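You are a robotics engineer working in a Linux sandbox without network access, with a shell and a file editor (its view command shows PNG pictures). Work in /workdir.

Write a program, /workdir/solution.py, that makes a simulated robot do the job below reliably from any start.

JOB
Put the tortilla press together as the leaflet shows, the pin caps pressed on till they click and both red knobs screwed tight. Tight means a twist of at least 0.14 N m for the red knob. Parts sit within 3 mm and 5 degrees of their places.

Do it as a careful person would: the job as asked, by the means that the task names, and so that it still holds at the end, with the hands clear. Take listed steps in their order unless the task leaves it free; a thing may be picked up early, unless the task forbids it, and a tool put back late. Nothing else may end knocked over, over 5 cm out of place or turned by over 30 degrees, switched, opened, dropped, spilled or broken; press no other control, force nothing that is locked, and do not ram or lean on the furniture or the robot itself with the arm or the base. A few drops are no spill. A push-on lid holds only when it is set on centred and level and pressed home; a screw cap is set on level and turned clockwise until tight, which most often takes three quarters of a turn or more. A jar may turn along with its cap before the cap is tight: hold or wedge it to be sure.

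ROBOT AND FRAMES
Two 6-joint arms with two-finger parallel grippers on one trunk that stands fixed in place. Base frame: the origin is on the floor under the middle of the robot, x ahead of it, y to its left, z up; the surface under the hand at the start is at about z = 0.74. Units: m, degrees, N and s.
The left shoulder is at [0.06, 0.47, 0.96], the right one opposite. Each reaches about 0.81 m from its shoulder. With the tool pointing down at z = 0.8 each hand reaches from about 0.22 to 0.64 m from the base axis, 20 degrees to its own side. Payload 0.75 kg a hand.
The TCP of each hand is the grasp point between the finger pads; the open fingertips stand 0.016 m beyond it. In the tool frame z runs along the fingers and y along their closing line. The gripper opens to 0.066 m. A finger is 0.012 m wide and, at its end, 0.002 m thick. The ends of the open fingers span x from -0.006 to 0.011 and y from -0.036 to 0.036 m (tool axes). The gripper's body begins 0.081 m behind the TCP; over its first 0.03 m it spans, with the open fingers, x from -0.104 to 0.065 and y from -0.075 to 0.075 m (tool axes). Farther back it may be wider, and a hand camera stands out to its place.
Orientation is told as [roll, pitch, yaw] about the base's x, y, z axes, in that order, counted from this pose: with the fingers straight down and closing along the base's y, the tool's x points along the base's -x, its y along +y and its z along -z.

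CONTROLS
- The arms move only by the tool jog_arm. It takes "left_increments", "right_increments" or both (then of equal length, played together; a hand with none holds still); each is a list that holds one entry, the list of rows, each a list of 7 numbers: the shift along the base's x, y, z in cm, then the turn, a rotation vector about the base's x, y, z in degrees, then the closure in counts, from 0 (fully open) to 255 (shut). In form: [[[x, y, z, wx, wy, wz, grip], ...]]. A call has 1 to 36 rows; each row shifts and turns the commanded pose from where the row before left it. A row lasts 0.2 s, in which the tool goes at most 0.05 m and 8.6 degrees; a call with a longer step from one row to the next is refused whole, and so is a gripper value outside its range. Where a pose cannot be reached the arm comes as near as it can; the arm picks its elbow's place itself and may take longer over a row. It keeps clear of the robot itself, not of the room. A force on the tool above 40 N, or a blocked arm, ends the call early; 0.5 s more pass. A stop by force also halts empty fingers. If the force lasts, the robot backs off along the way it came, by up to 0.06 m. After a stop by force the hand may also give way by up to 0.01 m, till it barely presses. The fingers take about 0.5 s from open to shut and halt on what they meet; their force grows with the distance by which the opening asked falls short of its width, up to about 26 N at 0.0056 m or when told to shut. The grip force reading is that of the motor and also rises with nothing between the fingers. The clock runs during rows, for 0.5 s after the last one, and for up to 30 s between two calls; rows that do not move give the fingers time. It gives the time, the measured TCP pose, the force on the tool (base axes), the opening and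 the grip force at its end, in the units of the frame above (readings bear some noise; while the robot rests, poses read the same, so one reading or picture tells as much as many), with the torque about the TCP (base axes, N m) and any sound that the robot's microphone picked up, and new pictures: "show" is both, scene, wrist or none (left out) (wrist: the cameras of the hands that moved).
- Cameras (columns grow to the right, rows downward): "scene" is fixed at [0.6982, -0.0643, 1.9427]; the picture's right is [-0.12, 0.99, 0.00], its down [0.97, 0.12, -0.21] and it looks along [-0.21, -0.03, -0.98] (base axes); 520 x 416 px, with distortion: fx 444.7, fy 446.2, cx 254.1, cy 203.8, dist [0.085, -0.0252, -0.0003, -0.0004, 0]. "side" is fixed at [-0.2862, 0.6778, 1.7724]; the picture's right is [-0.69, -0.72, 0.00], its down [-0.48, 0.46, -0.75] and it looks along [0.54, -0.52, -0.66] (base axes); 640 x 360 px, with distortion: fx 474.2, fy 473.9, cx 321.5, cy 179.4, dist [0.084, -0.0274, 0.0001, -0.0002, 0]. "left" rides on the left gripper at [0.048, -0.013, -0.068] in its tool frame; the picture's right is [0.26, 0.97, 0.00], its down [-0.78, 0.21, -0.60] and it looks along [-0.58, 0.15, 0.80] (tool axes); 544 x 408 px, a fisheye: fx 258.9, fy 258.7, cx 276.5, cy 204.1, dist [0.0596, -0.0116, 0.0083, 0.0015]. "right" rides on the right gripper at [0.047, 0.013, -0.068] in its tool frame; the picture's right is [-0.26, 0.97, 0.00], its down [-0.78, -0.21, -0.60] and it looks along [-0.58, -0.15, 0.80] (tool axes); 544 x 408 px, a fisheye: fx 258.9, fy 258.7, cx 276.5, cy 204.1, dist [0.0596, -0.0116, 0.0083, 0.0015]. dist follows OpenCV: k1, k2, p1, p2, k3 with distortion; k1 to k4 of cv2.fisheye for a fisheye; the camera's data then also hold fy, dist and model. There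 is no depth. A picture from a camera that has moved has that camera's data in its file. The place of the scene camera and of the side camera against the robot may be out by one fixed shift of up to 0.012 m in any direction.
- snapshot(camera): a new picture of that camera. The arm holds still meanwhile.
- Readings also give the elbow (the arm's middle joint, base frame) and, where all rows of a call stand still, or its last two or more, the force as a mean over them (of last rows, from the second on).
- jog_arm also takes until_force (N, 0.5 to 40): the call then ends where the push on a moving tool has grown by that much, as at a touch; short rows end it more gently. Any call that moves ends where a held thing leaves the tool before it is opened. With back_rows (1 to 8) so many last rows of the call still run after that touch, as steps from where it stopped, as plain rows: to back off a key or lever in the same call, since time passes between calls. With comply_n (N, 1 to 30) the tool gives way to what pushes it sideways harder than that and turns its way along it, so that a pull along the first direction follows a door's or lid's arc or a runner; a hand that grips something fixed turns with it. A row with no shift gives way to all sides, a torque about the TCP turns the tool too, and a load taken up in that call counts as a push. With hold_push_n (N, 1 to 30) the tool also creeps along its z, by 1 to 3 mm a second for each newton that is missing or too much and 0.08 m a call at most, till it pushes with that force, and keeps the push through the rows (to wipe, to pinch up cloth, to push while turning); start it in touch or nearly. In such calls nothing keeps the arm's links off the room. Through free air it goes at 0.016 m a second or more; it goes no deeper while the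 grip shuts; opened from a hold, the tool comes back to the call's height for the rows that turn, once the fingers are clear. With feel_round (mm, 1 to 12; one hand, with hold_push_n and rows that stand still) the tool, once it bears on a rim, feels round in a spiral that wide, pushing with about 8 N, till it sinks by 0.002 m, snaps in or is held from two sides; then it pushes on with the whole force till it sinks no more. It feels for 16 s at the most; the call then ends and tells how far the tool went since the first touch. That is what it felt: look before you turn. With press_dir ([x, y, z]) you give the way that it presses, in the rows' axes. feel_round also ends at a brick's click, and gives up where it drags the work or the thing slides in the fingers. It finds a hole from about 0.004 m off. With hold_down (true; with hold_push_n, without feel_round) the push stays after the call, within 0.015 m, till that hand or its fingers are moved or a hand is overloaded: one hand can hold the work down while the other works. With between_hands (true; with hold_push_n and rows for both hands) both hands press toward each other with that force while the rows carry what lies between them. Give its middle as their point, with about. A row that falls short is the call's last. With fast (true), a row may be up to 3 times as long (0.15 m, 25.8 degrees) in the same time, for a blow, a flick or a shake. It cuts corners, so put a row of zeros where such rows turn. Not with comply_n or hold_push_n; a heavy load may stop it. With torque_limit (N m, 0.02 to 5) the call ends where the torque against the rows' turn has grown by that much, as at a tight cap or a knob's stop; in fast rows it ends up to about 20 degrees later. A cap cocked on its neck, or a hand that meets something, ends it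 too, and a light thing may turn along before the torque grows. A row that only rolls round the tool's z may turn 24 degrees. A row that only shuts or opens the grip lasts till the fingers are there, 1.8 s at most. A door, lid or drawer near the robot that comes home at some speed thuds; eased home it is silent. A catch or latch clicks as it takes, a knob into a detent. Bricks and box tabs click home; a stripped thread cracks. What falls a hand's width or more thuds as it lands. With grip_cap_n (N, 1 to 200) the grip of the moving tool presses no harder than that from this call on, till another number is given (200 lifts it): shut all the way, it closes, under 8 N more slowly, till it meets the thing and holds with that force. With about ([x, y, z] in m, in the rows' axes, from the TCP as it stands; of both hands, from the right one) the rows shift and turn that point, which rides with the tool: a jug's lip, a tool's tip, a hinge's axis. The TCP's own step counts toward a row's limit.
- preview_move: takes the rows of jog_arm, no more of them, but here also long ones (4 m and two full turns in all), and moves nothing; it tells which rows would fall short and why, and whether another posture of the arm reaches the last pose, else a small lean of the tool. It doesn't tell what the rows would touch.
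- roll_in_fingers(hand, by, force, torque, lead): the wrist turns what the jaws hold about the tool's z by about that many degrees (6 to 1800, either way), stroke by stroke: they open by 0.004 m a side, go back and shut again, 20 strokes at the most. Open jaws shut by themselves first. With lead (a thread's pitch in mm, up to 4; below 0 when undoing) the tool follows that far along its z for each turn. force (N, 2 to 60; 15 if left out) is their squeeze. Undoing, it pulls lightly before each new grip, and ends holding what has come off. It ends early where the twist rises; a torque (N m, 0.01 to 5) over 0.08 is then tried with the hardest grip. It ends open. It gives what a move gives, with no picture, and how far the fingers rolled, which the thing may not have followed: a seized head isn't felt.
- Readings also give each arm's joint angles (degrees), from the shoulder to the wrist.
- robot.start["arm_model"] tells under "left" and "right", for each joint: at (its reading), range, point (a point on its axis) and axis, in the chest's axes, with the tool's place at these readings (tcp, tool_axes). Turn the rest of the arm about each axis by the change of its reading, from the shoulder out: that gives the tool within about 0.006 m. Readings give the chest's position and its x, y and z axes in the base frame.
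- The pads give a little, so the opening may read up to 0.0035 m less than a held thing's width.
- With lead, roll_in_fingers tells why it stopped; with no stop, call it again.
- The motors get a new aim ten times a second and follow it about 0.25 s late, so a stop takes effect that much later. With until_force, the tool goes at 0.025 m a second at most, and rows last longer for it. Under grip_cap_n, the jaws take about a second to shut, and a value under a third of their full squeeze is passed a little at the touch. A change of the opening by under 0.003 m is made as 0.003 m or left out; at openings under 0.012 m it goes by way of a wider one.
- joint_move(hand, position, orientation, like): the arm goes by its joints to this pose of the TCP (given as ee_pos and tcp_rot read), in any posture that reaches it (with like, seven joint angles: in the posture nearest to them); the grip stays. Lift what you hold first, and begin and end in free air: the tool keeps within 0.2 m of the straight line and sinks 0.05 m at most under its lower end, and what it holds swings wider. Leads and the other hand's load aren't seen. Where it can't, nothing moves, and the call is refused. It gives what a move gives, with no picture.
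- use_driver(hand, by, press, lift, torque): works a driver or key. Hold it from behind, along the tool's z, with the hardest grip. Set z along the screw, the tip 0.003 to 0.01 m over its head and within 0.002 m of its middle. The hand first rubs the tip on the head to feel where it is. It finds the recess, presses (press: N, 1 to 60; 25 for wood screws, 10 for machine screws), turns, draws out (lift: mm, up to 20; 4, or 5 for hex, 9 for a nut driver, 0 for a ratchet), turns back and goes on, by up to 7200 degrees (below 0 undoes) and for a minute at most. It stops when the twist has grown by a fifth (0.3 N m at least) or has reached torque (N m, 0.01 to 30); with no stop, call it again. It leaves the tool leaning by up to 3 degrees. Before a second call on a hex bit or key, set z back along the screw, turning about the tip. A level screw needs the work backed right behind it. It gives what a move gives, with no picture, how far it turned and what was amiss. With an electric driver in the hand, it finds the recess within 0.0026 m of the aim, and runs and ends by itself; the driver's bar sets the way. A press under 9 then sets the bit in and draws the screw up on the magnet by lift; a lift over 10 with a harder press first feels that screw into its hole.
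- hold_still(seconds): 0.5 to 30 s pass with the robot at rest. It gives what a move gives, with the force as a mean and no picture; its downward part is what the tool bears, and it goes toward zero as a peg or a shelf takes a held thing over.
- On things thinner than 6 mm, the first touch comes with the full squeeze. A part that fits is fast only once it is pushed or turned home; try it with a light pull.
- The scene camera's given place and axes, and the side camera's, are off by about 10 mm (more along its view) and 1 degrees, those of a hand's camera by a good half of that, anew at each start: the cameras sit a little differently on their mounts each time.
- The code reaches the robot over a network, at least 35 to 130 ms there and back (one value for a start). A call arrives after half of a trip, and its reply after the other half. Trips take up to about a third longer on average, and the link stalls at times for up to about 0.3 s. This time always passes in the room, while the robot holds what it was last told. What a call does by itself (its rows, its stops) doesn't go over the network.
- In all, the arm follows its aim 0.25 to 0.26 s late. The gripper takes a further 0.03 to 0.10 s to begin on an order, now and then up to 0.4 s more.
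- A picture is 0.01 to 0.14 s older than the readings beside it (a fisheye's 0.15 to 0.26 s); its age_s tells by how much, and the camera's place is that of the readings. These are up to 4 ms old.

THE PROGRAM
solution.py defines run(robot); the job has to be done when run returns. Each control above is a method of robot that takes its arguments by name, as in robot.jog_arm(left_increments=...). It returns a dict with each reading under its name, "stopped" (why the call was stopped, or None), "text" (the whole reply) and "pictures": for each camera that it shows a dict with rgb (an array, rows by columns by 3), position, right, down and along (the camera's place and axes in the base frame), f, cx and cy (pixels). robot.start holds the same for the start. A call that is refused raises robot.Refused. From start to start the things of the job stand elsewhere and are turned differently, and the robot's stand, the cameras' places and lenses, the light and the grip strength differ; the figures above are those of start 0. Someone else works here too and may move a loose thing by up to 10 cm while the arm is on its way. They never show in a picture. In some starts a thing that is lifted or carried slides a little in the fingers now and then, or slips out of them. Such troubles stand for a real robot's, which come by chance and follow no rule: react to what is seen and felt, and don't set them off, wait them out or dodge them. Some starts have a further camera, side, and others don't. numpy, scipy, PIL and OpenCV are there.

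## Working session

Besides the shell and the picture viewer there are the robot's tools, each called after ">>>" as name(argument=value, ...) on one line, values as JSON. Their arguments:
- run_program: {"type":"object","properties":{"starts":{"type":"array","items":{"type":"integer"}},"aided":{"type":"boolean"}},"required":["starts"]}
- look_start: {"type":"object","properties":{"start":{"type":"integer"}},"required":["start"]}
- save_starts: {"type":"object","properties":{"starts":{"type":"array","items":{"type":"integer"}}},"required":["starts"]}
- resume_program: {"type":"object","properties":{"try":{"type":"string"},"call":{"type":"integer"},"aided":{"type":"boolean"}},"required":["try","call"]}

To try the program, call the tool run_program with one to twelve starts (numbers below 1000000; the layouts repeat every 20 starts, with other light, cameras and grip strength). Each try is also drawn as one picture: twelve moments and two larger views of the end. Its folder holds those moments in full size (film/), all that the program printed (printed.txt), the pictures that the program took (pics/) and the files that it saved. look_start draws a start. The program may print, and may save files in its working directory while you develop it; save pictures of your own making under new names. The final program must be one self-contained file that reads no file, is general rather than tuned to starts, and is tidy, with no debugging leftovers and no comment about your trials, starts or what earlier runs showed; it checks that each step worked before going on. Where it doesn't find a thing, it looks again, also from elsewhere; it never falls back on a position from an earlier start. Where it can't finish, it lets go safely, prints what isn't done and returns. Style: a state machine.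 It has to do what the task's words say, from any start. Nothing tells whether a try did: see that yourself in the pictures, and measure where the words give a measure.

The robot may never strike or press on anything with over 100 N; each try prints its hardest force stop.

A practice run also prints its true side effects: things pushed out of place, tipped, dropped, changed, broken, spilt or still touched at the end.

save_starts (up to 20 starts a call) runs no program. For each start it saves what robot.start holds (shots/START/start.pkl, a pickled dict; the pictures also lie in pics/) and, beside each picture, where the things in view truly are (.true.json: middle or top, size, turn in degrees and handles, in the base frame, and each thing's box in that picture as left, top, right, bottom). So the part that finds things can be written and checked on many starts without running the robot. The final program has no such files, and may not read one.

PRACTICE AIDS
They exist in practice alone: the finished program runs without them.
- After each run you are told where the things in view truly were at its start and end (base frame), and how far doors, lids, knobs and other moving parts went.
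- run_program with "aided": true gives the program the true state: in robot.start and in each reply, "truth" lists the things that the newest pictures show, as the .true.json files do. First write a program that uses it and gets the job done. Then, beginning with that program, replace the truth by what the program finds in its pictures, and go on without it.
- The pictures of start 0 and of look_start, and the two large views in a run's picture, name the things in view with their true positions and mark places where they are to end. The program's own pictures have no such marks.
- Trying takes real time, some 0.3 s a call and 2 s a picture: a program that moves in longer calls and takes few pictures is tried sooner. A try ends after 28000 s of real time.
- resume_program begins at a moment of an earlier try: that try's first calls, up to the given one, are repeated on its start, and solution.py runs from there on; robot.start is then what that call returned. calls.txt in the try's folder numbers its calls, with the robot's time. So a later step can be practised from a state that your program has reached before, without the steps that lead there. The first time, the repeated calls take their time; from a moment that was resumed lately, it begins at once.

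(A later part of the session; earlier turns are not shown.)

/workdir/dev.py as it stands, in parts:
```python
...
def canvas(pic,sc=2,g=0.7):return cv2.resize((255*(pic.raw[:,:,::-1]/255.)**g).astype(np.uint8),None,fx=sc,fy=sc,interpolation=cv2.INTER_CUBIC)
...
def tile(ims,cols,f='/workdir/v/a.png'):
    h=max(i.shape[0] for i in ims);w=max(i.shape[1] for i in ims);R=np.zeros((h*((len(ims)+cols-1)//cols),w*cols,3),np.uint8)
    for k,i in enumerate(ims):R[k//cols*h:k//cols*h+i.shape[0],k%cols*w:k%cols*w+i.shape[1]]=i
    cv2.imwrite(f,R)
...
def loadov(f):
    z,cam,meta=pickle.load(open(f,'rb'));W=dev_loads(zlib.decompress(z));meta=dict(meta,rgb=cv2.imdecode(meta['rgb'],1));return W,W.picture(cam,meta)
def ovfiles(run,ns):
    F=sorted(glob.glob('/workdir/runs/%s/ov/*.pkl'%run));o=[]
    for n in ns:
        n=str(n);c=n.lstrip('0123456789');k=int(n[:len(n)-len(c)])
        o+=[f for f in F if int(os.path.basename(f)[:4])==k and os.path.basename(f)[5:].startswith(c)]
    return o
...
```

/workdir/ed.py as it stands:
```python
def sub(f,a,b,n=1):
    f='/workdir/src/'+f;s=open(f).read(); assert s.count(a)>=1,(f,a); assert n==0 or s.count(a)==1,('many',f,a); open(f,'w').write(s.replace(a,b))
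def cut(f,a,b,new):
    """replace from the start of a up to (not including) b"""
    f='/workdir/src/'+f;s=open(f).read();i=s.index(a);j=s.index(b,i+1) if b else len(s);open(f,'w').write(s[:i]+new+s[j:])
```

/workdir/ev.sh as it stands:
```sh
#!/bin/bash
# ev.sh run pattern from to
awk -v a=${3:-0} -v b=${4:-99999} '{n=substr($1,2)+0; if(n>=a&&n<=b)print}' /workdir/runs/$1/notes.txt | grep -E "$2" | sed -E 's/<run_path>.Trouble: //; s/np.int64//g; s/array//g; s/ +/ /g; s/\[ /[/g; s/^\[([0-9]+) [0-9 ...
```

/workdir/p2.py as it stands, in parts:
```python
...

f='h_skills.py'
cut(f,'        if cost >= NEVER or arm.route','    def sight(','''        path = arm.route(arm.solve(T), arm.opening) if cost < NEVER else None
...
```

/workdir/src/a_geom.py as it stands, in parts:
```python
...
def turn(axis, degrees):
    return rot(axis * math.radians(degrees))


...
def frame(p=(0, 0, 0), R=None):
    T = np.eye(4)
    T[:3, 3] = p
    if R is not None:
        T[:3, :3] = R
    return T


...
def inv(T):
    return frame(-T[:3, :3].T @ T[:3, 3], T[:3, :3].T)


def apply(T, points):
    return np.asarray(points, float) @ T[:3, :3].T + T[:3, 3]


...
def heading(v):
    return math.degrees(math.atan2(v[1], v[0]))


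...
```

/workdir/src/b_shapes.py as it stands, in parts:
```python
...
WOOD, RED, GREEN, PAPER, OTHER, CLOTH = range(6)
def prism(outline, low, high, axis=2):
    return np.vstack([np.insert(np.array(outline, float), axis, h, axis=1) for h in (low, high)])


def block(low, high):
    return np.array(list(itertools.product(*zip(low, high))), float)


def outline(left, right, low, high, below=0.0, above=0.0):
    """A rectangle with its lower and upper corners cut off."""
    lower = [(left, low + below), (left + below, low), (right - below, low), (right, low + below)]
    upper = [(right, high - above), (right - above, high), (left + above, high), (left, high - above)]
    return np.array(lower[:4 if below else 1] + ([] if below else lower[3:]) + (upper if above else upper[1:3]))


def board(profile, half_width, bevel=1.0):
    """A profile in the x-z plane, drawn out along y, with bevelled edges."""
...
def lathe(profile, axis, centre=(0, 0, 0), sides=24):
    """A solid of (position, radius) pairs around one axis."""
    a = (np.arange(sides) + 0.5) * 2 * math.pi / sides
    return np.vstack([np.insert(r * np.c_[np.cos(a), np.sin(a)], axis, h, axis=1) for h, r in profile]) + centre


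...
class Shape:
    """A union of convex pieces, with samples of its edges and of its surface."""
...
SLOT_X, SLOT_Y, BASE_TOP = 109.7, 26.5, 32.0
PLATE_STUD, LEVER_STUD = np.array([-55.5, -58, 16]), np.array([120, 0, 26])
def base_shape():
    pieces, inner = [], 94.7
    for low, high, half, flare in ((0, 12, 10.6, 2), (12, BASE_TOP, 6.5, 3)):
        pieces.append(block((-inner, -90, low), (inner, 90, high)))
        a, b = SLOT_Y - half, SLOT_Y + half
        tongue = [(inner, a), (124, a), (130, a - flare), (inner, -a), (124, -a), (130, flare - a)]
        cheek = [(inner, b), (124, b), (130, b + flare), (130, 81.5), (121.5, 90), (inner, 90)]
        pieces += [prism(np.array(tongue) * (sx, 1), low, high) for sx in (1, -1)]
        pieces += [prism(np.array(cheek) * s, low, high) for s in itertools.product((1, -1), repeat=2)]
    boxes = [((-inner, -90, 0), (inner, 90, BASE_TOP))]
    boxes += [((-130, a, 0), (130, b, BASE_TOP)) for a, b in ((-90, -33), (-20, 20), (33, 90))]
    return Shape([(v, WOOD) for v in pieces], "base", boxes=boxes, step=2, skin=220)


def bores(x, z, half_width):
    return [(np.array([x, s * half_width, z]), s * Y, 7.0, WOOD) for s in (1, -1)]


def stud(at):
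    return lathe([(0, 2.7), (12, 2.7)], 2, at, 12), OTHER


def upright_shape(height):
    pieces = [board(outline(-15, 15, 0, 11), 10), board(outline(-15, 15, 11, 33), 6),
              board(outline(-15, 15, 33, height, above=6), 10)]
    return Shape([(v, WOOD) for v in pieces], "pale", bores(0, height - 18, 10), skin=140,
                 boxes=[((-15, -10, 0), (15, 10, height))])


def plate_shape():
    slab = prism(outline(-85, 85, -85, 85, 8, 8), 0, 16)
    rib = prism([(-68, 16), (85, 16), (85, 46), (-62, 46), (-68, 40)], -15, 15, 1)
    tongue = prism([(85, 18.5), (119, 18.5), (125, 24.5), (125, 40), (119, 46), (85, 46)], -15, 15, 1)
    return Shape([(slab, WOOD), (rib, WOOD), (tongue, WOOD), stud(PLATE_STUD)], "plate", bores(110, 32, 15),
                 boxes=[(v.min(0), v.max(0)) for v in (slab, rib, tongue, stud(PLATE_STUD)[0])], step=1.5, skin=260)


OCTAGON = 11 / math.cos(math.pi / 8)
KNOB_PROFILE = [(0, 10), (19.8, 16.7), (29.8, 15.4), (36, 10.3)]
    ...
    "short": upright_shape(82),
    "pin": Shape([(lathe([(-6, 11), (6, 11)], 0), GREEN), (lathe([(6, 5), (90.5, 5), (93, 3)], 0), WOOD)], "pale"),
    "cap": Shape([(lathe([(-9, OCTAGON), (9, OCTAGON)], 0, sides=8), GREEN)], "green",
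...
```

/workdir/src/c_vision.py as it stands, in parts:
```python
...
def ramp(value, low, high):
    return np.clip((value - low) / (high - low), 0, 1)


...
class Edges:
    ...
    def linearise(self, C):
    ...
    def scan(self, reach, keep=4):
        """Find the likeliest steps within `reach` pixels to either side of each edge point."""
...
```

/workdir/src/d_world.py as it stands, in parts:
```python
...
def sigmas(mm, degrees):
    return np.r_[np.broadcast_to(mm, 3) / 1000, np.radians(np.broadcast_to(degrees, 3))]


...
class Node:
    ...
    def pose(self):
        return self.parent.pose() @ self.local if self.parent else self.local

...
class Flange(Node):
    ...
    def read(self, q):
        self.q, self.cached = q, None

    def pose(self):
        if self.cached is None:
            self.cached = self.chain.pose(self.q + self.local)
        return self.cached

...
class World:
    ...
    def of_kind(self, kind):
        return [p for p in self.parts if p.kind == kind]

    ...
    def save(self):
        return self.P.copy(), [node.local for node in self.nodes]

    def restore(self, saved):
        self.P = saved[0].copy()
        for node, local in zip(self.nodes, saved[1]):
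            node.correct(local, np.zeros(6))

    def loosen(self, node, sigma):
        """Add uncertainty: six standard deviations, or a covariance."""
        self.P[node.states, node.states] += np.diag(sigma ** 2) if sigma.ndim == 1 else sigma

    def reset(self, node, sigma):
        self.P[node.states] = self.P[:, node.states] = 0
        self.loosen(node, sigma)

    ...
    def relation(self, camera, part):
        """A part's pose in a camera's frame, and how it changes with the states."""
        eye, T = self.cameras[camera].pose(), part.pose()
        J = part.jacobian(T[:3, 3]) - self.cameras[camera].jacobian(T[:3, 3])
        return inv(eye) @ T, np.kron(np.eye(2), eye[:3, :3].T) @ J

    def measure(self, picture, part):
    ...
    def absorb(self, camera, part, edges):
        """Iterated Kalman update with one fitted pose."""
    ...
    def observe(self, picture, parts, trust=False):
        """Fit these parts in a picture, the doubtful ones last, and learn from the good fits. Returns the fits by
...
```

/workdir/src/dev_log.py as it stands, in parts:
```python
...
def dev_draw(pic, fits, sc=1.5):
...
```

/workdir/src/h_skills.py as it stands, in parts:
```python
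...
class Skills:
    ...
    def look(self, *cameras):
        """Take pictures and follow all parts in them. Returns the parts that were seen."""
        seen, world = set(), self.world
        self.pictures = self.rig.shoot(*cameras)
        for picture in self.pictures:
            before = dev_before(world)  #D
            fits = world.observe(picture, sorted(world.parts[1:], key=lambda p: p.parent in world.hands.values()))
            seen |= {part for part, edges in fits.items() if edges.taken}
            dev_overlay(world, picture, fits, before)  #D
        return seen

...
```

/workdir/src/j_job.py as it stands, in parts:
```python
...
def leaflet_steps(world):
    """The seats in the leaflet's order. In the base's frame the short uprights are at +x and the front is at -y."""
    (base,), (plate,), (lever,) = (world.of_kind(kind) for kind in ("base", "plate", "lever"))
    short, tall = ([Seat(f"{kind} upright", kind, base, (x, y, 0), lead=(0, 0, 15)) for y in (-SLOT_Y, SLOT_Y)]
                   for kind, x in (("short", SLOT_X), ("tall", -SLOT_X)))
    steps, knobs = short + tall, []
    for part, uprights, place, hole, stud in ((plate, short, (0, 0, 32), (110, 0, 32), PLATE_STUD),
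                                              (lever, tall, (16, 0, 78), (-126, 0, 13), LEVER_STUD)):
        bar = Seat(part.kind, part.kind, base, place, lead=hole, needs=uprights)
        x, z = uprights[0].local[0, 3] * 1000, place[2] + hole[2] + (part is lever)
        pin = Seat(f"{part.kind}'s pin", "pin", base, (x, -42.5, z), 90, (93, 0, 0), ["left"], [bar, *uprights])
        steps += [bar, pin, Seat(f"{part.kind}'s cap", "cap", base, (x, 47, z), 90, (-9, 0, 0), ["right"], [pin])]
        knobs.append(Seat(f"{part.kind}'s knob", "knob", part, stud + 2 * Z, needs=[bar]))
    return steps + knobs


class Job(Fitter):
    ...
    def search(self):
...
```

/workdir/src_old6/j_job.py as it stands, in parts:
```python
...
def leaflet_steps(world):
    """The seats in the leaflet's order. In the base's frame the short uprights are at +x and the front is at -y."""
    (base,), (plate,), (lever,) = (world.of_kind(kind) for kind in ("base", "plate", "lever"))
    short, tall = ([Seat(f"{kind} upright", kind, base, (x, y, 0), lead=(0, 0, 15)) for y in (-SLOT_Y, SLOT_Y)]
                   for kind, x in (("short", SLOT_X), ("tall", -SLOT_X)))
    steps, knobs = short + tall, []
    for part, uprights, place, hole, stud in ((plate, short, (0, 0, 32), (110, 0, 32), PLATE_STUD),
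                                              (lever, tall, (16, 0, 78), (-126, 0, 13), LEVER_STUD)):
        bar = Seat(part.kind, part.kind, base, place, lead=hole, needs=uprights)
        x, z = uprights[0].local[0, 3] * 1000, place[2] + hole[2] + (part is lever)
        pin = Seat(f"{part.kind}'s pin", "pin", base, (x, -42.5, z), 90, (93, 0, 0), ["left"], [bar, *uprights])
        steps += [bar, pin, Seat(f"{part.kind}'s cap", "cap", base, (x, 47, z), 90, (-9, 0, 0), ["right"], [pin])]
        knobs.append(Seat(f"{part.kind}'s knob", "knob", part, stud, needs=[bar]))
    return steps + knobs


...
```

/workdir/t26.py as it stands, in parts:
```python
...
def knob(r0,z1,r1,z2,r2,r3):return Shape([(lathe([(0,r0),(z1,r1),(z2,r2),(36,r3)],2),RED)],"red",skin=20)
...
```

```bash
cd /workdir && export OMP_NUM_THREADS=1 && W=100 ./ev.sh 024_start17 "left plate|examined|gate|knob at" | head -30; python3 - <<'E'
exec(open('/workdir/dev.py').read())
ims=[]
for run,c in (('024_start17','1141l'),('024_start17','1141r'),('024_start12','975l'),('024_start12','975r'),('024_start12','966l'),('024_start12','966r')):
    F=ovfiles(run,[c])
    if F: ims.append(canvas(loadov(F[0])[1],1))
print(len(ims))
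E
ls runs/024_start12/ov | tail -12
```

```text
278 examined short upright at [-0.1 0.6 0.3] rot [-0.1 0. -0.3] lead [-0.1 0.6 0.3]
278 examined short upright at [0.2 -0.4 0.2] rot [0. -0.2 0.4] lead [0.1 -0.4 0.2]
322 gate at [-0.6 -0.7 27.1] rot [-0. 0.1 0.1] lead [-0.5 -0.5 26.9]
335 left plate at [-1. -0.5 0.3] rot [0. 0. 0.1] lead [-0.9 -0.3 0.2]
336 left plate at [-0.9 -0.6 0.4] rot [0. 0. 0.1] lead [-0.9 -0.5 0.3]
391 look left plate:0.87/115/2.0 tall:1.00/15/0.7 short:1.00/60/2.9 short:0.80/15/0.6 knob:0.94/17/0
418 look left plate:0.88/117/2.0 tall:1.00/13/0.5 short:0.99/59/3.0 short:0.93/15/1.0 knob:0.94/17/0
419 look left plate:0.77/95/1.8 tall:1.00/14/0.2 short:1.00/60/1.7 short:0.93/15/0.5 knob:0.94/17/0.
421 look left plate:0.82/101/1.5 tall:0.94/14/0.6 short:1.00/60/1.9 short:0.93/15/0.2 pin:0.94/45/0.
422 look left plate:0.79/97/1.1 tall:0.94/14/0.4 short:0.99/60/1.7 short:0.93/15/0.3 pin:0.93/47/0.3
424 look left plate:0.81/98/1.0 tall:1.00/14/0.1 short:0.99/61/1.7 short:0.93/15/0.5 pin:0.93/46/0.2
433 look left plate:0.86/121/0.8 tall:0.98/15/0.4 short:0.98/60/2.7 short:1.00/15/1.0 pin:0.91/46/1.
454 examined tall upright at [-0.9 0.6 0.3] rot [-0.2 -0.1 -0. ] lead [-1. 0.6 0.3]
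454 examined tall upright at [-0.6 -0.3 -0. ] rot [-0.2 -0.3 -0.1] lead [-0.7 -0.2 -0. ]
491 gate at [-0.3 0.5 27. ] rot [-0. 0.2 -0.1] lead [-0.2 0.6 27.4]
571 look left plate:0.76/82/1.7 tall:0.97/42/1.4 tall:1.00/23/1.4 short:0.98/13/1.0 pin:0.80/23/0.4 
575 look left plate:0.70/53/1.7 tall:0.97/41/0.7 tall:1.00/25/0.6 short:1.00/17/0.7 pin:0.89/23/0.3 
582 look left plate:0.76/81/1.5 lever:0.92/88/2.7 tall:0.98/42/0.9 tall:1.00/23/1.2 short:0.98/13/1.
617 look left plate:0.74/68/1.1 tall:0.98/45/1.3 tall:1.00/24/2.5 pin:0.91/12/0.4 knob:0.95/20/0.8 c
621 look left plate:0.73/64/1.5 tall:0.98/46/0.8 tall:1.00/24/0.6 pin:0.75/12/0.6 knob:1.00/20/0.6 c
628 look left plate:0.67/64/1.5 lever:0.86/69/2.1 tall:0.99/45/0.4 tall:1.00/24/1.7 pin:0.74/12/0.4 
652 look left plate:0.70/91/1.3 lever:0.99/81/2.8 tall:0.95/37/0.4 tall:1.00/20/2.1 short:0.81/11/0.
775 examined lever at [2.5 6.2 0.1] rot [0.1 -0.1 0.5] lead [2.5 5.1 -0.1]
775 examined tall upright at [-2.1 0.7 0.4] rot [-0.2 -0.1 0.1] lead [-2.1 0.7 0.4]
775 examined tall upright at [-0.4 -1. 0.6] rot [-2. 0.2 0.2] lead [-0.4 -0.5 0.6]
810 look left plate:0.96/23/1.7 tall:0.93/28/1.5 tall:1.00/35/0.4 short:0.98/16/0.8 knob:1.00/22/1.1
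814 look left plate:0.97/21/1.3 tall:0.96/23/2.1 tall:1.00/34/0.4 short:0.98/17/0.8 knob:1.00/22/0.5
823 look left plate:0.99/20/1.0 lever:0.95/165/1.8 tall:1.00/26/2.0 tall:1.00/33/1.3 short:0.98/14/1
830 examined tall upright at [-0.3 0.3 0.3] rot [-0. 0. 0.1] lead [-0.3 0.3 0.3]
857 look left plate:0.81/118/0.9 lever:1.00/49/0.4 rest:0.98/43/0.6 tall:0.93/38/1.1 pin:0.89/114/0.
2
0957_right.pkl
0959_left.pkl
0959_right.pkl
0965_scene.pkl
0968_left.pkl
0968_right.pkl
0969_left.pkl
0969_right.pkl
0974_left.pkl
0974_right.pkl
0975_left.pkl
0975_right.pkl
```

```bash
cd /workdir && export OMP_NUM_THREADS=1 && python3 - <<'E'
exec(open('/workdir/dev.py').read())
ims=[]
for run,c in (('024_start17','336l'),('024_start17','336r'),('024_start17','322l'),('024_start17','322r')):
    F=ovfiles(run,[c])
    if F: ims.append(canvas(loadov(F[0])[1],2)[:700,60:1030])
tile(ims,2)
E
```

```text
(no output)
```

View /workdir/v/a.png

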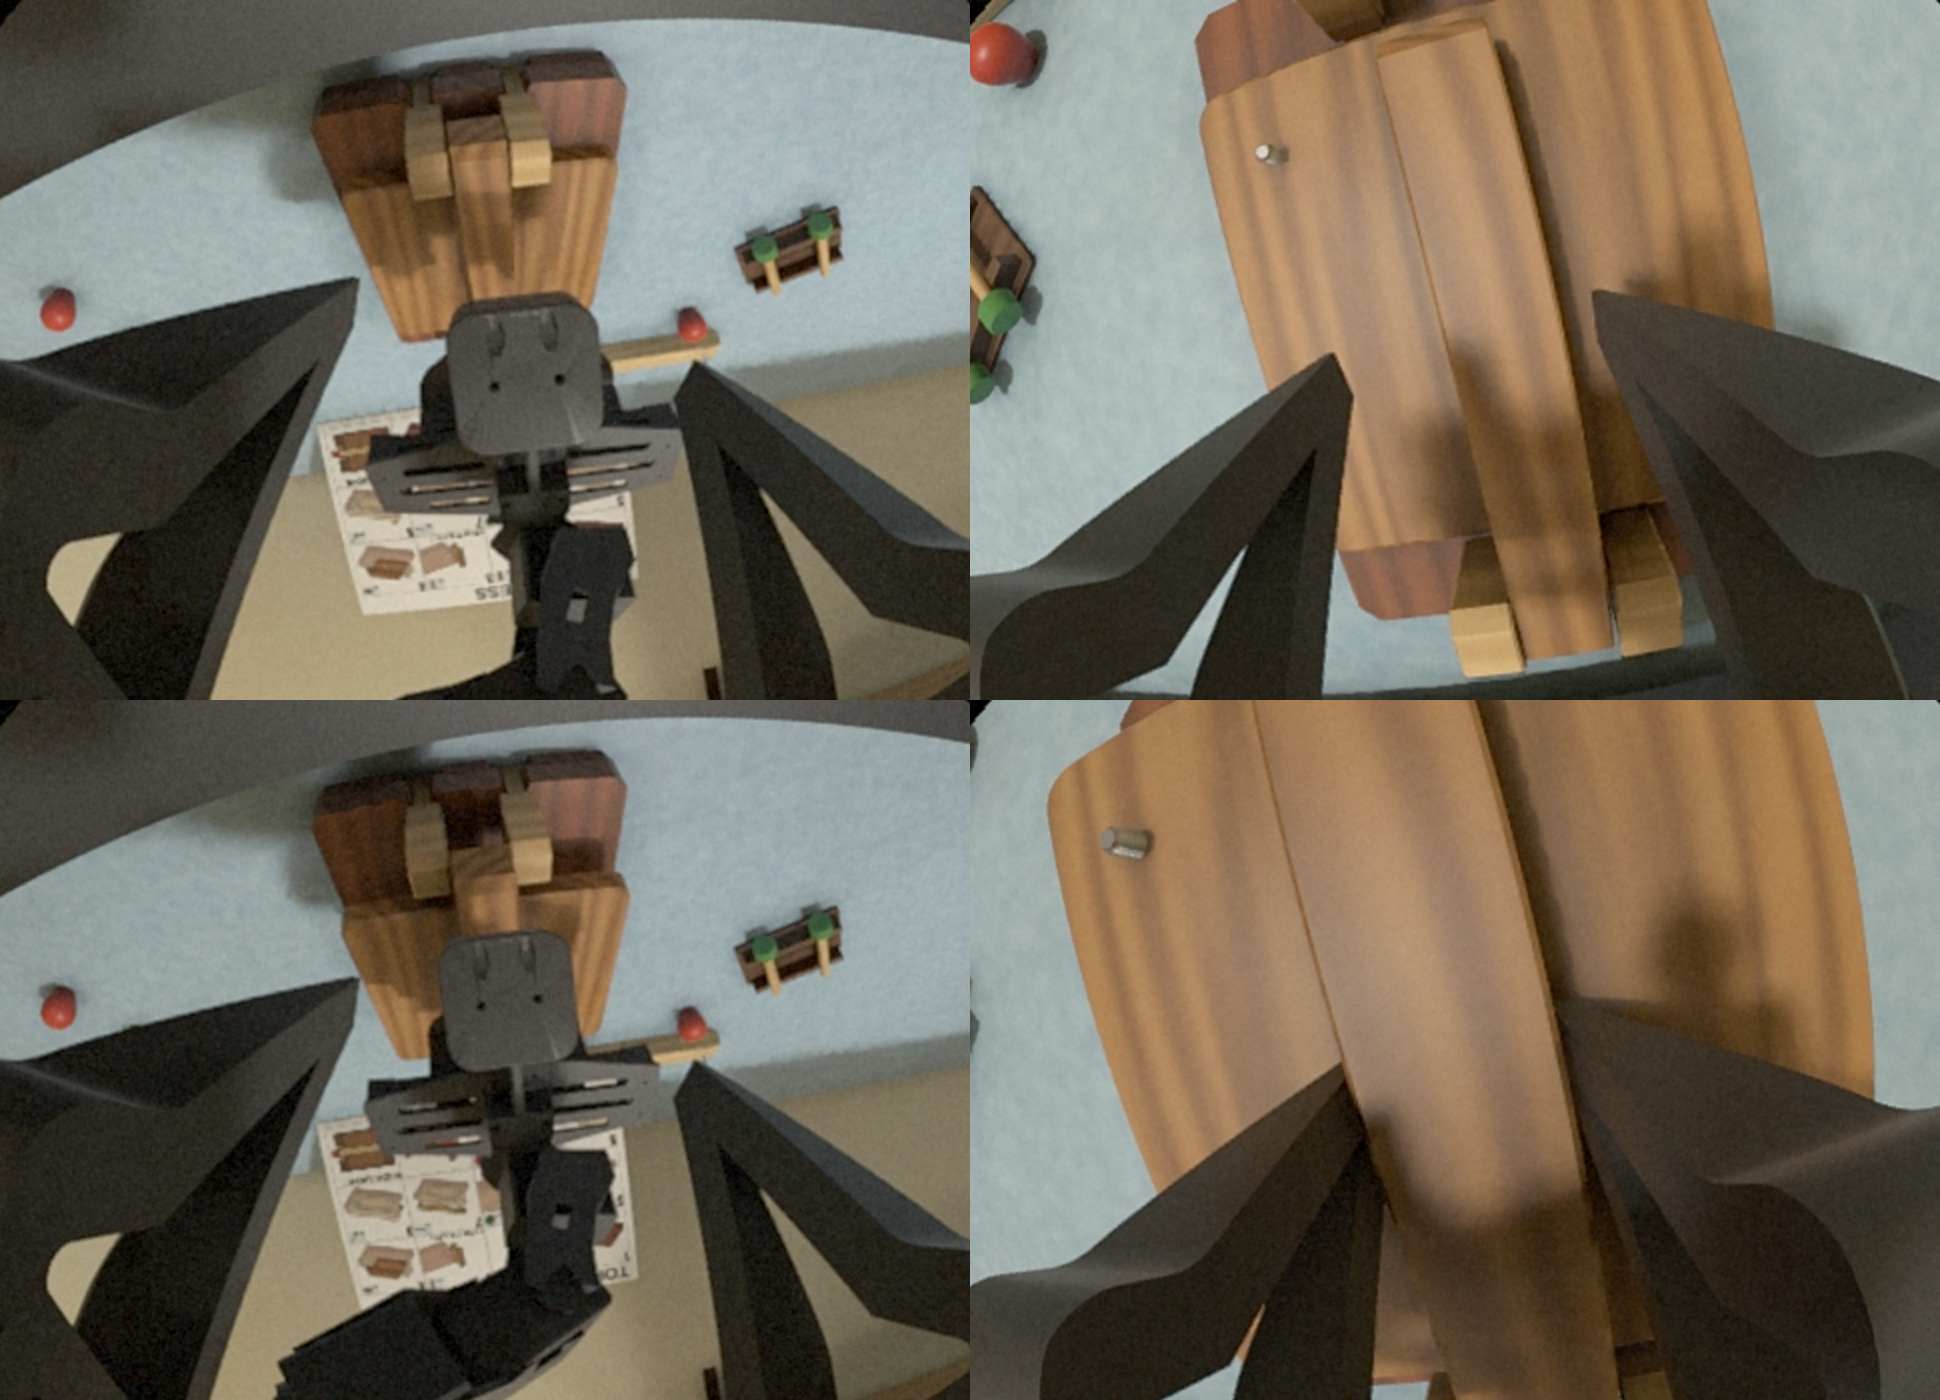

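```bash
cd /workdir && export OMP_NUM_THREADS=1 && cat > t29.py <<'E'
"""t29.py N 'start' 'names' : joint refit of dims with mounted parts at their resting heights"""
exec(open('/workdir/dev.py').read())
import re
rng=np.random.default_rng(int(os.environ.get('SEED',0)));C=[]
for s in (6,7,11,12,13,14,16,17,19):
    run='024_start%d'%s;txt=open('/workdir/runs/%s/notes.txt'%run).read()
    n0=int(re.search(r'\[(\d+) \d+\] left short',txt)[1])
    for m in re.finditer(r'\[(\d+) \d+\] look (left|right) (.*)',txt):
        sup={}
        for k,q,n in re.findall(r'(?<![!a-z])([a-z]+):([\d.]+)/(\d+)',m[3]):sup[k]=sup.get(k,0)+int(n)
        if int(m[1])>n0 and sup.get('base',0)>45 and sup.get('tall',0)+sup.get('short',0)>60:C.append((run,m[1]+m[2][0],'plate' in sup))
S=[];ZS={'plate':0.032,'lever':0.078,'tall':0,'short':0}
for i in rng.permutation(len(C)):
    run,c,pl=C[i]
    if not pl and rng.random()<0.6:continue
    W,pic=loadov(ovfiles(run,[c])[0]);base=W.of_kind('base')[0]
    W.observe(pic,sorted(W.parts[1:],key=lambda p:p.parent in W.hands.values()))
    P=[base]+[p for p in W.parts if p.parent is base and p.kind in ZS]
    for p in P[1:]:
        p.local=frame((p.local[0,3],p.local[1,3],ZS[p.kind]),turn(Z,heading(p.local[:3,0])));W.reset(p,sigmas((1,1,0.05),(0.1,0.1,0.5)) if ZS[p.kind] else sigmas((1,0.4,0.05),(0.4,0.4,0.7)))
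    W.loosen(W.hands[pic.camera],sigmas(1,0.3));pic.maps=[m if k==CLOTH else None for k,m in enumerate(pic.maps)];pic.insides=[pic.insides[0],None,None,None,pic.insides[4]]
    S.append((W,pic,P,W.save()))
    if len(S)>=int(sys.argv[1]):break
def slab(prof,z0,z1,b):
    if b<0.02:return prism(prof,z0,z1)
    v=board(prof,(z1-z0)/2,b);return v[:,[0,2,1]]+(0,0,(z0+z1)/2)
def rounded(h,r,n):
    if n==1:return outline(-h,h,-h,h,r,r)
    return np.array([((h-r)*sx+r*math.cos(a),(h-r)*sy+r*math.sin(a)) for k,(sx,sy) in enumerate(((1,1),(-1,1),(-1,-1),(1,-1))) for a in np.radians(90*k+np.linspace(0,90,n+1))])
def bd(p,h,b):return board(np.array(p,float),h,b) if b>0.02 else prism(p,-h,h,1)
def plate(p):
    T,x0,rc,tz,tc=p['T'],p['x0'],p['rc'],p['tz'],p['tc']
    rib=bd([(x0,T-3),(85,T-3),(85,46),(x0+rc,46),(x0,46-rc)],15,p['pb'])
    tongue=bd([(75,tz),(125-tc,tz),(125,tz+tc),(125,46-tc),(125-tc,46),(75,46)],15,p['pb'])
    return Shape([(slab(rounded(85,p['cc'],int(p['cn'])),0,T,p['sb']),WOOD),(rib,WOOD),(tongue,WOOD),(lathe([(0,2.7),(28-T,2.7)],2,(-55.5,-58,T),12),OTHER)],"plate",bores(110,32,15),step=1.5,skin=20)
def upright(H,p):
    pieces=[bd(outline(-15,15,0,p['foot']),10,p['ub']),bd(outline(-15,15,p['foot']-2,p['neck']+2),6,p['ub']),bd(outline(-15,15,p['neck'],H,above=p['uc']),10,p['ub'])]
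    return Shape([(v,WOOD) for v in pieces],"pale",bores(0,H-18,10),skin=20)
def basesh(p):
    pieces,inner,b,c=[],94.7,p['bb'],p['bc']
    for low,high,half,flare in ((0,12,10.6,2),(12,p['bt'],6.5,3)):
        pieces.append(block((-inner,-90,low),(inner,90,high)))
        a,bb=SLOT_Y-half,SLOT_Y+half
        tongue=[(inner,a),(124,a),(130,a-flare),(inner,-a),(124,-a),(130,flare-a)]
        cheek=[(inner,bb),(124,bb),(130,bb+flare),(130,90-c),(130-c,90),(inner,90)]
        pieces+=[prism(np.array(tongue)*(sx,1),low,high) for sx in (1,-1)]
        pieces+=[prism(np.array(cheek)*s,low,high) for s in itertools.product((1,-1),repeat=2)]
    if b>0.02:
        for k,v in enumerate(pieces):
            z=p['bt'] if v[:,2].max()>20 else 0;t=v[np.abs(v[:,2]-z)<1e-6];lo=t.copy();lo[:,2]+=-b if z else b;t=t.copy()
            for ax,h in ((0,130),(1,90)):t[:,ax]=np.clip(t[:,ax],b-h,h-b)
            pieces[k]=np.vstack([v[np.abs(v[:,2]-z)>1e-6],lo,t])
    return Shape([(v,WOOD) for v in pieces],"base",step=2,skin=20)
def lever(p):return Shape([(board(outline(-140.5,140.5,0,28,6,6),15,p['lb']),WOOD),(lathe([(0,2.7),(10,2.7)],2,(120,0,28),12),OTHER)],"pale",bores(-126,14,15),step=1.5,skin=20)
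def ev(p):
    sh={'plate':plate(p),'tall':upright(110,p),'short':upright(82,p),'base':basesh(p),'lever':lever(p)};tot={k:np.zeros(2) for k in sh}
    for W,pic,P,saved in S:
        W.restore(saved);W.rng=np.random.default_rng(0)
        for q in P:q.shape=sh[q.kind]
        E=[(q,W.measure(pic,q)) for q in P];E=[(q,e) for q,e in E if e and e.quality>0.5]
        for q,e in E:W.absorb(pic.camera,q,e)
        for q,e in E:
            e.linearise(W.relation(pic.camera,q)[0]);e.scan(2.5);g=(ramp(e.weight,0.1,0.4)*np.exp(-0.5*(e.offset/0.7)**2)).max(1)
            u=e.seen*e.rim*np.where(e.strong,1,0.5);tot[q.kind]+=(g@u,u.sum())
    a=sum(tot.values());return 1000*a[0]/a[1],{k:round(v[0]/v[1],3) for k,v in tot.items()}
par=dict(T=16,cc=8,cn=1,sb=0,pb=0,x0=-68,rc=6,tz=18.5,tc=6,foot=11,neck=33,ub=1,uc=6,bb=0,bc=8.5,bt=32,lb=2);par.update(eval(sys.argv[2]))
t=time.time();best=ev(par);print(best,time.time()-t,flush=True)
for group in eval(sys.argv[3]):
    res=[(ev({**par,**g}),g) for g in group];print(' | '.join('%s %+.1f'%(','.join('%s=%g'%i for i in g.items()),r[0]-best[0]) for r,g in res),flush=True)
    r,g=max(res,key=lambda x:x[0][0])
    if r[0]>best[0]+0.3:best=r;par.update(g)
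print(par,best)
E
time python3 t29.py 60 "{}" "[[dict(sb=1),dict(sb=1,T=17),dict(sb=2,T=18),dict(sb=1.5,T=17),dict(sb=2),dict(T=15),dict(T=17)],[dict(pb=0.7),dict(pb=1.2),dict(pb=2)],[dict(cn=3,cc=10),dict(cn=3,cc=13),dict(cn=2,cc=11)],[dict(ub=0.5),dict(ub=1.5),dict(ub=2)],[dict(bb=0.7),dict(bb=1.5),dict(bt=31.5),dict(bt=32.5)],[dict(uc=5),dict(uc=7)],[dict(lb=1.5),dict(lb=1.75)]]"
```

```text
(np.float64(728.9582844298566), {'plate': np.float64(0.678), 'tall': np.float64(0.792), 'short': np.float64(0.73), 'base': np.float64(0.704), 'lever': np.float64(0.81)}) 5.1053361892700195
sb=1 -10.0 | sb=1,T=17 +7.3 | sb=2,T=18 +11.1 | sb=1.5,T=17 +6.6 | sb=2 -37.9 | T=15 -19.8 | T=17 -9.9
pb=0.7 +6.7 | pb=1.2 +7.9 | pb=2 -4.6
cn=3,cc=10 +5.9 | cn=3,cc=13 -2.7 | cn=2,cc=11 -2.0
ub=0.5 -5.1 | ub=1.5 -9.8 | ub=2 -28.9
bb=0.7 -19.7 | bb=1.5 -31.0 | bt=31.5 +4.0 | bt=32.5 -9.8
uc=5 -11.7 | uc=7 -21.3
lb=1.5 -14.2 | lb=1.75 -6.4
{'T': 18, 'cc': 10, 'cn': 3, 'sb': 2, 'pb': 1.2, 'x0': -68, 'rc': 6, 'tz': 18.5, 'tc': 6, 'foot': 11, 'neck': 33, 'ub': 1, 'uc': 6, 'bb': 0, 'bc': 8.5, 'bt': 31.5, 'lb': 2} (np.float64(757.8660183892575), {'plate': np.float64(0.752), 'tall': np.float64(0.794), 'short': np.float64(0.738), 'base': np.float64(0.726), 'lever': np.float64(0.818)})
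real	2m22.059s
user	2m7.201s
sys	0m0.662s
```

```bash
cd /workdir && export OMP_NUM_THREADS=1 && time SEED=1 python3 t29.py 70 "dict(T=18,cc=10,cn=3,sb=2,pb=1)" "[[dict(sb=1.5),dict(sb=2.5),dict(sb=3),dict(sb=1.5,T=17.5)],[dict(pb=0.7),dict(pb=1.3)],[dict(cn=3,cc=9),dict(cn=3,cc=11),dict(cn=1,cc=7),dict(cn=1,cc=6),dict(cn=2,cc=10)],[dict(ub=0.75),dict(ub=1.25)],[dict(bt=31),dict(bt=31.5)],[dict(bc=7.5),dict(bc=8),dict(bc=9.5)],[dict(x0=-69),dict(x0=-70),dict(x0=-67)],[dict(rc=5),dict(rc=7),dict(rc=8)],[dict(tz=18),dict(tz=19.5)],[dict(tc=5),dict(tc=7)],[dict(foot=10),dict(foot=12)],[dict(neck=32),dict(neck=34)],[dict(lb=2.25)]]"
```

```text
(np.float64(753.1188872902046), {'plate': np.float64(0.756), 'tall': np.float64(0.802), 'short': np.float64(0.787), 'base': np.float64(0.699), 'lever': np.float64(0.813)}) 5.5076563358306885
sb=1.5 -13.3 | sb=2.5 -7.2 | sb=3 -22.4 | sb=1.5,T=17.5 -3.5
pb=0.7 +0.6 | pb=1.3 -1.6
cn=3,cc=9 -3.0 | cn=3,cc=11 -2.0 | cn=1,cc=7 -1.2 | cn=1,cc=6 -3.3 | cn=2,cc=10 -0.9
ub=0.75 +0.0 | ub=1.25 -7.1
bt=31 +2.7 | bt=31.5 +3.0
bc=7.5 +1.2 | bc=8 +2.6 | bc=9.5 -9.3
x0=-69 -1.0 | x0=-70 +1.6 | x0=-67 -0.2
rc=5 +0.9 | rc=7 -1.3 | rc=8 -0.9
tz=18 -3.6 | tz=19.5 -4.6
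tc=5 -4.7 | tc=7 -3.6
foot=10 +0.2 | foot=12 -0.1
neck=32 +1.2 | neck=34 -18.0
lb=2.25 -0.7
{'T': 18, 'cc': 10, 'cn': 3, 'sb': 2, 'pb': 0.7, 'x0': -70, 'rc': 5, 'tz': 18.5, 'tc': 6, 'foot': 11, 'neck': 32, 'ub': 1, 'uc': 6, 'bb': 0, 'bc': 8, 'bt': 31.5, 'lb': 2} (np.float64(762.9220085674572), {'plate': np.float64(0.764), 'tall': np.float64(0.798), 'short': np.float64(0.77), 'base': np.float64(0.732), 'lever': np.float64(0.813)})
real	3m15.589s
user	3m1.678s
sys	0m0.611s
```

```bash
cd /workdir && export OMP_NUM_THREADS=1 && cat ed.py && grep -n "BASE_TOP\|_STUD\|material" src/[a-z]_*.py | cut -c1-190; sed -n '1,/^class Planner/p' src/g_plan.py
```

```text
def sub(f,a,b,n=1):
    f='/workdir/src/'+f;s=open(f).read(); assert s.count(a)>=1,(f,a); assert n==0 or s.count(a)==1,('many',f,a); open(f,'w').write(s.replace(a,b))
def cut(f,a,b,new):
    """replace from the start of a up to (not including) b"""
    f='/workdir/src/'+f;s=open(f).read();i=s.index(a);j=s.index(b,i+1) if b else len(s);open(f,'w').write(s[:i]+new+s[j:])
src/b_shapes.py:44:    def __init__(self, pieces, material=None, holes=(), boxes=None, step=1.0, skin=90, rounded=False):
src/b_shapes.py:45:        self.material, self.holes, self.step = material, holes, step / 1000
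src/b_shapes.py:54:        self.boxed = boxes is not None or all(len(p) < 20 for p in self.planes) and material != "paper"
src/b_shapes.py:55:        if material:
src/b_shapes.py:136:SLOT_X, SLOT_Y, BASE_TOP = 109.7, 26.5, 32.0
src/b_shapes.py:137:PLATE_STUD, LEVER_STUD = np.array([-55.5, -58, 16]), np.array([120, 0, 26])
src/b_shapes.py:142:    for low, high, half, flare in ((0, 12, 10.6, 2), (12, BASE_TOP, 6.5, 3)):
src/b_shapes.py:149:    boxes = [((-inner, -90, 0), (inner, 90, BASE_TOP))]
src/b_shapes.py:150:    boxes += [((-130, a, 0), (130, b, BASE_TOP)) for a, b in ((-90, -33), (-20, 20), (33, 90))]
src/b_shapes.py:173:    return Shape([(slab, WOOD), (rib, WOOD), (tongue, WOOD), stud(PLATE_STUD)], "plate", bores(110, 32, 15),
src/b_shapes.py:174:                 boxes=[(v.min(0), v.max(0)) for v in (slab, rib, tongue, stud(PLATE_STUD)[0])], step=1.5, skin=260)
src/b_shapes.py:183:    "lever": Shape([(prism(outline(-140.5, 140.5, 0, 26, 6, 6), -15, 15, 1), WOOD), stud(LEVER_STUD)], "pale",
src/c_vision.py:130:        alike = np.array([s.material == shape.material for s, _ in scene] + [False])
src/j_job.py:14:    for part, uprights, place, hole, stud in ((plate, short, (0, 0, 32), (110, 0, 32), PLATE_STUD),
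src/j_job.py:15:                                              (lever, tall, (16, 0, 78), (-126, 0, 13), LEVER_STUD)):
# ---------------------------------------------------------------- planning

NEVER = 1000.0
PLATE_MIDDLE = np.array([0.008, 0, 0.015])
LOOSE = ("plate", "lever", "tall", "short", "pin", "knob", "cap")


class Grasp:
    """A way to hold a part: the tool's pose in the part's frame. Only some are fit for mounting the part."""

    def __init__(self, point, closing, lean, width, cost, mounts=True, tilt=0):
        z = turn(closing, lean) @ -Z
        R = turn(X, tilt) @ np.c_[np.cross(closing, z), closing, z]
        self.point, self.width, self.cost, self.mounts = np.array(point) / 1000, width / 1000, cost, mounts
        self.tool = frame(self.point - R @ CONTACT, R)


def both_ways(*values):
    return sorted({*values, *(-v for v in values)})


def upright_grasps(*heights):
    """The last ones are for an upright that has fallen over, and keep the fingertips off the table."""
    holds = ((X, 30, 0), (Y, 20, 3))
    return [Grasp((0, 0, height), closing, lean, width, cost + 1.5 * k + (lean / 30) ** 2, abs(lean) < 50)
            for closing, width, cost in holds for k, height in enumerate(heights) for lean in both_ways(0, 15, 25, 35, 45, 55, 65)
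            ] + [Grasp(Z * heights[0] + 4 * np.sign(lean) * np.cross(closing, Z), closing, lean, width, 6, False)
                 for closing, width, _ in holds for lean in both_ways(45, 55, 65)]


def bar_grasps(point):
    return [Grasp(point, Y * s, lean, 30, (lean / 22) ** 2) for s in (1, -1) for lean in both_ways(0, 10, 20, 30, 40)]


def drag_grasps(places, height):
    """Along a bar that stays on the table; the hand may also tilt across it, to reach farther."""
    return [Grasp((x, 0, height), Y * s, lean, 31 + abs(tilt) / 7, (lean / 25) ** 2 + abs(tilt) / 4, False, tilt)
            for x in places for s in (1, -1) for lean in both_ways(0, 20, 40) for tilt in both_ways(0, 10, 20)]


def axial_grasps(point, toward):
    """For parts that are pushed home along their x axis: the hand leans that way."""
    return [Grasp(point, Y * s, -toward * lean * s, 22, ((lean - 32) / 12) ** 2 if lean > 22 else 1, lean > 22)
            for s in (1, -1) for lean in (-45, -20, 0, 15, 26, 32, 39, 48)]


GRASPS = {
    "tall": upright_grasps(62, 88), "short": upright_grasps(57),
    "plate": bar_grasps((7, 0, 30)), "lever": bar_grasps((1, 0, 14)),
    "pin": axial_grasps((-2, 0, 0), 1),
    "cap": axial_grasps((3, 0, 0), -1) + [Grasp((-3, 0, 0), Y * s, -lean * s, 22, 3, False) for s in (1, -1) for lean in (45, 55)],
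    "knob": [Grasp((-2, 0, 22), Y, 0, 34, 0)] + [Grasp((lean / 40, 0, 22 + abs(lean) / 14), Y, lean, 34, (lean / 30) ** 2, False)
                                                 for lean in both_ways(18, 35, 43, 48, 51, 54)],
}
DRAG_GRASPS = {
    "base": [Grasp((x, 0, 26), Y * s, lean, 40, (lean / 15) ** 2) for x in (118, -118) for s in (1, -1) for lean in both_ways(0, 15, 25)],
    "plate": drag_grasps((-45, 9, 65), 34),
    "lever": drag_grasps((-110, -60, 0, 60, 100), 17),
}
DRAG_FORCES = {"base": 6.0, "plate": 3.5, "lever": 0.5}
ALIKE = {kind: np.array([frame(R=turn(axis, 360 * k / count)) for k in range(count)]) for kind, axis, count in (
    ("tall", Z, 2), ("short", Z, 2), ("plate", Z, 1), ("lever", Z, 1), ("pin", X, 24), ("cap", X, 8), ("knob", Z, 30))}


def backed(T, distance):
    """Tool poses drawn back, half along the fingers and half upward."""
    T = np.array(T)
    T[..., :3, 3] += unit(Z - T[..., :3, 2]) * distance
    return T


def lifted(T, height):
    T = np.array(T)
    T[..., 2, 3] += height
    return T


def strain(chain, q):
    """How awkward postures are."""
    margin = chain.margin(q)
    return np.where(margin < -4, NEVER, (np.maximum(20 - margin, 0) / 10) ** 2 + 4 * np.maximum(-margin, 0))


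def crowding(gap, least=0.001):
    return np.where(gap < least, NEVER, np.maximum(0.012 - gap, 0) * 200)


class Station:
    """Where a part is taken or put: `ways` holds, for each variant, the part's poses from its rest to free air.
    `costs` tells for each side, grasp and variant how well it suits. The heavy plate may load a shoulder with
    `most_moment` at the most."""

    def __init__(self, world, kind, ways, extra=0.0, cost=0.0, sides=SIDES, most_moment=np.inf):
        self.world, self.kind, self.ways, self.cost, self.checked = world, kind, ways, cost, False
        tools = ways[None] @ np.array([g.tool for g in GRASPS[kind]])[:, None, None]
        tools = np.concatenate([backed(tools[:, :, :1], 0.05), tools], 2)
        level = np.abs(tools[:, :, 1, 2, 1]) < 0.3
        self.costs, self.q = np.full((2,) + level.shape, NEVER), np.zeros((2,) + tools.shape[:3] + (6,))
        for k, side in enumerate(SIDES):
            if side in sides:
                chain = world.chains[side]
                self.q[k, level] = chain.solve(tools[level])
                smooth = np.abs(np.diff(self.q[k], axis=2)).max((2, 3)) < 1.0
                cost = strain(chain, self.q[k]).max(2) + extra + 10 * np.abs(tools[:, :, 1, 2, 1])
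                if kind == "plate":
                    moment = chain.moment(self.q[k, :, :, 1], np.array([[apply(inv(g.tool), PLATE_MIDDLE)] for g in GRASPS[kind]]))
                    cost += np.where(moment > most_moment, NEVER, 5 * np.maximum(moment - 15, 0))
                self.costs[k] = np.where(level & smooth, cost, NEVER)

    @classmethod
    def resting(cls, world, kind, T, skews=(0,), **options):
        """A free-standing part. With skews, it may also be taken askew, and may turn as the fingers shut."""
        middle = apply(T, SHAPES[kind].bound[:3])
        poses = np.vstack([turned(T, Z, skew, middle) @ ALIKE[kind] for skew in skews])
        extra = np.repeat(np.abs(skews) * 0.3, len(ALIKE[kind]))
        return cls(world, kind, np.stack([poses, lifted(poses, 0.03)], 1), extra, **options)

    def check(self, ignore):
        """Add what the surroundings cost."""
        for k, side in enumerate(SIDES):
            obstacles = Obstacles(self.world, side, ignore, other_arm=False)
            for g, grasp in enumerate(GRASPS[self.kind]):
                live = self.costs[k, g] < NEVER
                if live.any():
                    q = self.q[k, g, live]
                    gap = obstacles.of_arm(q.reshape(-1, 6), grasp.width + 0.016).reshape(len(q), -1)
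                    self.costs[k, g, live] += crowding(gap.min(1))
        self.checked = True
        return self

    def mounting(self):
        """What it costs each side and grasp to mount the part here."""
        return self.costs.min(2) + [g.cost if g.mounts else NEVER for g in GRASPS[self.kind]]


class Carry:
    """One trip of a part in a hand: how it is taken, and to which poses it is brought."""

    def __init__(self, part, side, grasp, taken, way, mounts, cost):
        self.part, self.side, self.grasp, self.taken = part, side, grasp, taken
        self.way, self.mounts, self.cost = way, mounts, cost


class Drag:
    """A part's slide over the table through some poses, with the loose parts that are in the way."""

    def __init__(self, part, side, grasp, poses, blockers, cost):
        self.part, self.side, self.grasp, self.poses, self.blockers, self.cost = part, side, grasp, poses, blockers, cost


class Planner:
```

```bash
cd /workdir && export OMP_NUM_THREADS=1 && python3 - <<'E'
exec(open('ed.py').read())
sub('b_shapes.py','SLOT_X, SLOT_Y, BASE_TOP = 109.7, 26.5, 32.0\nPLATE_STUD, LEVER_STUD = np.array([-55.5, -58, 16]), np.array([120, 0, 26])','SLOT_X, SLOT_Y, BASE_TOP = 109.7, 26.5, 31.5\nPLATE_STUD, LEVER_STUD = np.array([-55.5, -58, 18]), np.array([120, 0, 28])')
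sub('b_shapes.py','(130, 81.5), (121.5, 90)','(130, 82), (122, 90)')
sub('b_shapes.py','lathe([(0, 2.7), (12, 2.7)], 2, at, 12), OTHER','lathe([(0, 2.7), (10, 2.7)], 2, at, 12)')
sub('b_shapes.py','''board(outline(-15, 15, 11, 33), 6),
              board(outline(-15, 15, 33, height, above=6), 10)]''','''board(outline(-15, 15, 9, 34.5), 6),
              board(outline(-15, 15, 32.5, height, above=6), 10)]''')
cut('b_shapes.py','def plate_shape():','OCTAGON =','''def studded(pieces, at, material, holes, skin):
    """The plate or the lever, with the stud for its knob."""
    return Shape([(v, WOOD) for v in pieces] + [(stud(at), OTHER)], material, holes, step=1.5, skin=skin,
                 boxes=[(v.min(0), v.max(0)) for v in (*pieces, stud(at))])


def plate_shape():
    angles = np.radians(np.arange(4)[:, None] * 90 + np.arange(0, 91, 30))
    corners = 75 * np.array([(1, 1), (-1, 1), (-1, -1), (1, -1)])[:, None] + 10 * np.dstack([np.cos(angles), np.sin(angles)])
    slab = board(corners.reshape(-1, 2), 9, 2)[:, [0, 2, 1]] + 9 * Z
    rib = board(np.array([(-70, 15), (85, 15), (85, 46), (-64, 46), (-70, 40)]), 15)
    tongue = board(np.array([(75, 18.5), (119, 18.5), (125, 24.5), (125, 40), (119, 46), (75, 46)]), 15)
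    return studded([slab, rib, tongue], PLATE_STUD, "plate", bores(110, 32, 15), 260)


''')
cut('b_shapes.py','    "lever": Shape(','    "rest"','''    "lever": studded([board(outline(-140.5, 140.5, 0, 28, 6, 6), 15, 2)], LEVER_STUD, "pale", bores(-126, 14, 15), 200),
''')
sub('b_shapes.py','(93, 3)], 0), WOOD)], "pale"),','(93, 3)], 0), WOOD)], "dowel"),')
sub('j_job.py','(-126, 0, 13), LEVER_STUD','(-126, 0, 14), LEVER_STUD')
sub('j_job.py','place[2] + hole[2] + (part is lever)','place[2] + hole[2]')
sub('j_job.py','stud + 2 * Z, needs','stud, needs')
sub('h_skills.py','seen |= {part for part, edges in fits.items() if edges.taken}','seen |= {p for part, edges in fits.items() if edges.taken for p in (part, part.parent)}')
sub('h_skills.py','Returns the parts that were seen."""','Returns the parts that were seen, and what they sit on."""')
E
cat > t30.py <<'E'
exec(open('/workdir/dev.py').read())
run=sys.argv[1];ims=[]
for c in sys.argv[2:]:
    W,pic=loadov(ovfiles(run,[c])[0]);base=W.of_kind('base')[0]
    pin=[p for p in W.of_kind('pin') if p.parent is W.hands['left']][0];cap=[p for p in W.of_kind('cap') if p.parent is W.hands['right']][0]
    def rel():
        B=inv(base.pose());return (apply(B@pin.pose(),np.array([0.093,0,0]))*1000-(0,0,0)).round(1),((apply(B@cap.pose(),np.array([-0.009,0,0]))-apply(B@pin.pose(),np.array([0.093,0,0])))*1000).round(1)
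    a=rel();fits=W.observe(pic,sorted(W.parts[1:],key=lambda p:p.parent in W.hands.values()))
    e=fits.get(pin);print(c,'tip,cap-tip',*a,'->',*rel(),e and '%.2f/%.0f/%.1f %s'%(e.quality,e.support,e.surprise,e.taken))
    ims.append(dev_draw(pic,fits,4)[100:1000,750:1450])
tile(ims[:6],3)
E
python3 t30.py 024_start15 675r 681r 688r 704r 711r 744r 732r 748r
```

```text
675r tip,cap-tip [-110.2   51.4   94.5] [ 1.5 12.6  5.5] -> [-109.8   50.8   95.3] [ 1.2 13.3  5.1] 0.91/28/1.6 True
681r tip,cap-tip [-110.6   51.7   94.4] [ 0.5  2.4 -2.6] -> [-109.9   52.4   93.3] [-0.3  1.5 -1. ] 0.82/23/3.1 True
688r tip,cap-tip [-110.8   51.4   92.6] [ 1.2 -1.7  0.9] -> [-109.8   51.5   92.6] [ 0.2 -0.8  0.8] 0.97/22/1.7 True
704r tip,cap-tip [-110.9   51.3   92.5] [ 0.3  2.6 -0.7] -> [-110.2   50.8   93.2] [-0.6  3.6 -1.3] 0.94/33/2.7 True
711r tip,cap-tip [-113.    50.5   92.9] [-0.7 -0.9  1.3] -> [-112.3   50.6   93. ] [-1.1 -0.5  1.3] 0.85/20/1.5 True
744r tip,cap-tip [-112.1   49.8   91.9] [-0.3 -1.  -0.1] -> [-111.7   49.7   92. ] [-0.8 -1.   0.2] 0.86/19/1.2 True
732r tip,cap-tip [-112.1   50.1   92.2] [ 0.8  3.6 -1.5] -> [-111.7   49.6   92.9] [ 0.3  4.6 -2.1] 0.91/29/3.1 True
748r tip,cap-tip [-111.7   49.1   92.4] [ 1.2  0.3 -4.7] -> [-111.5   49.5   92. ] [ 0.8 -0.1 -3.9] 0.89/21/2.2 True
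```

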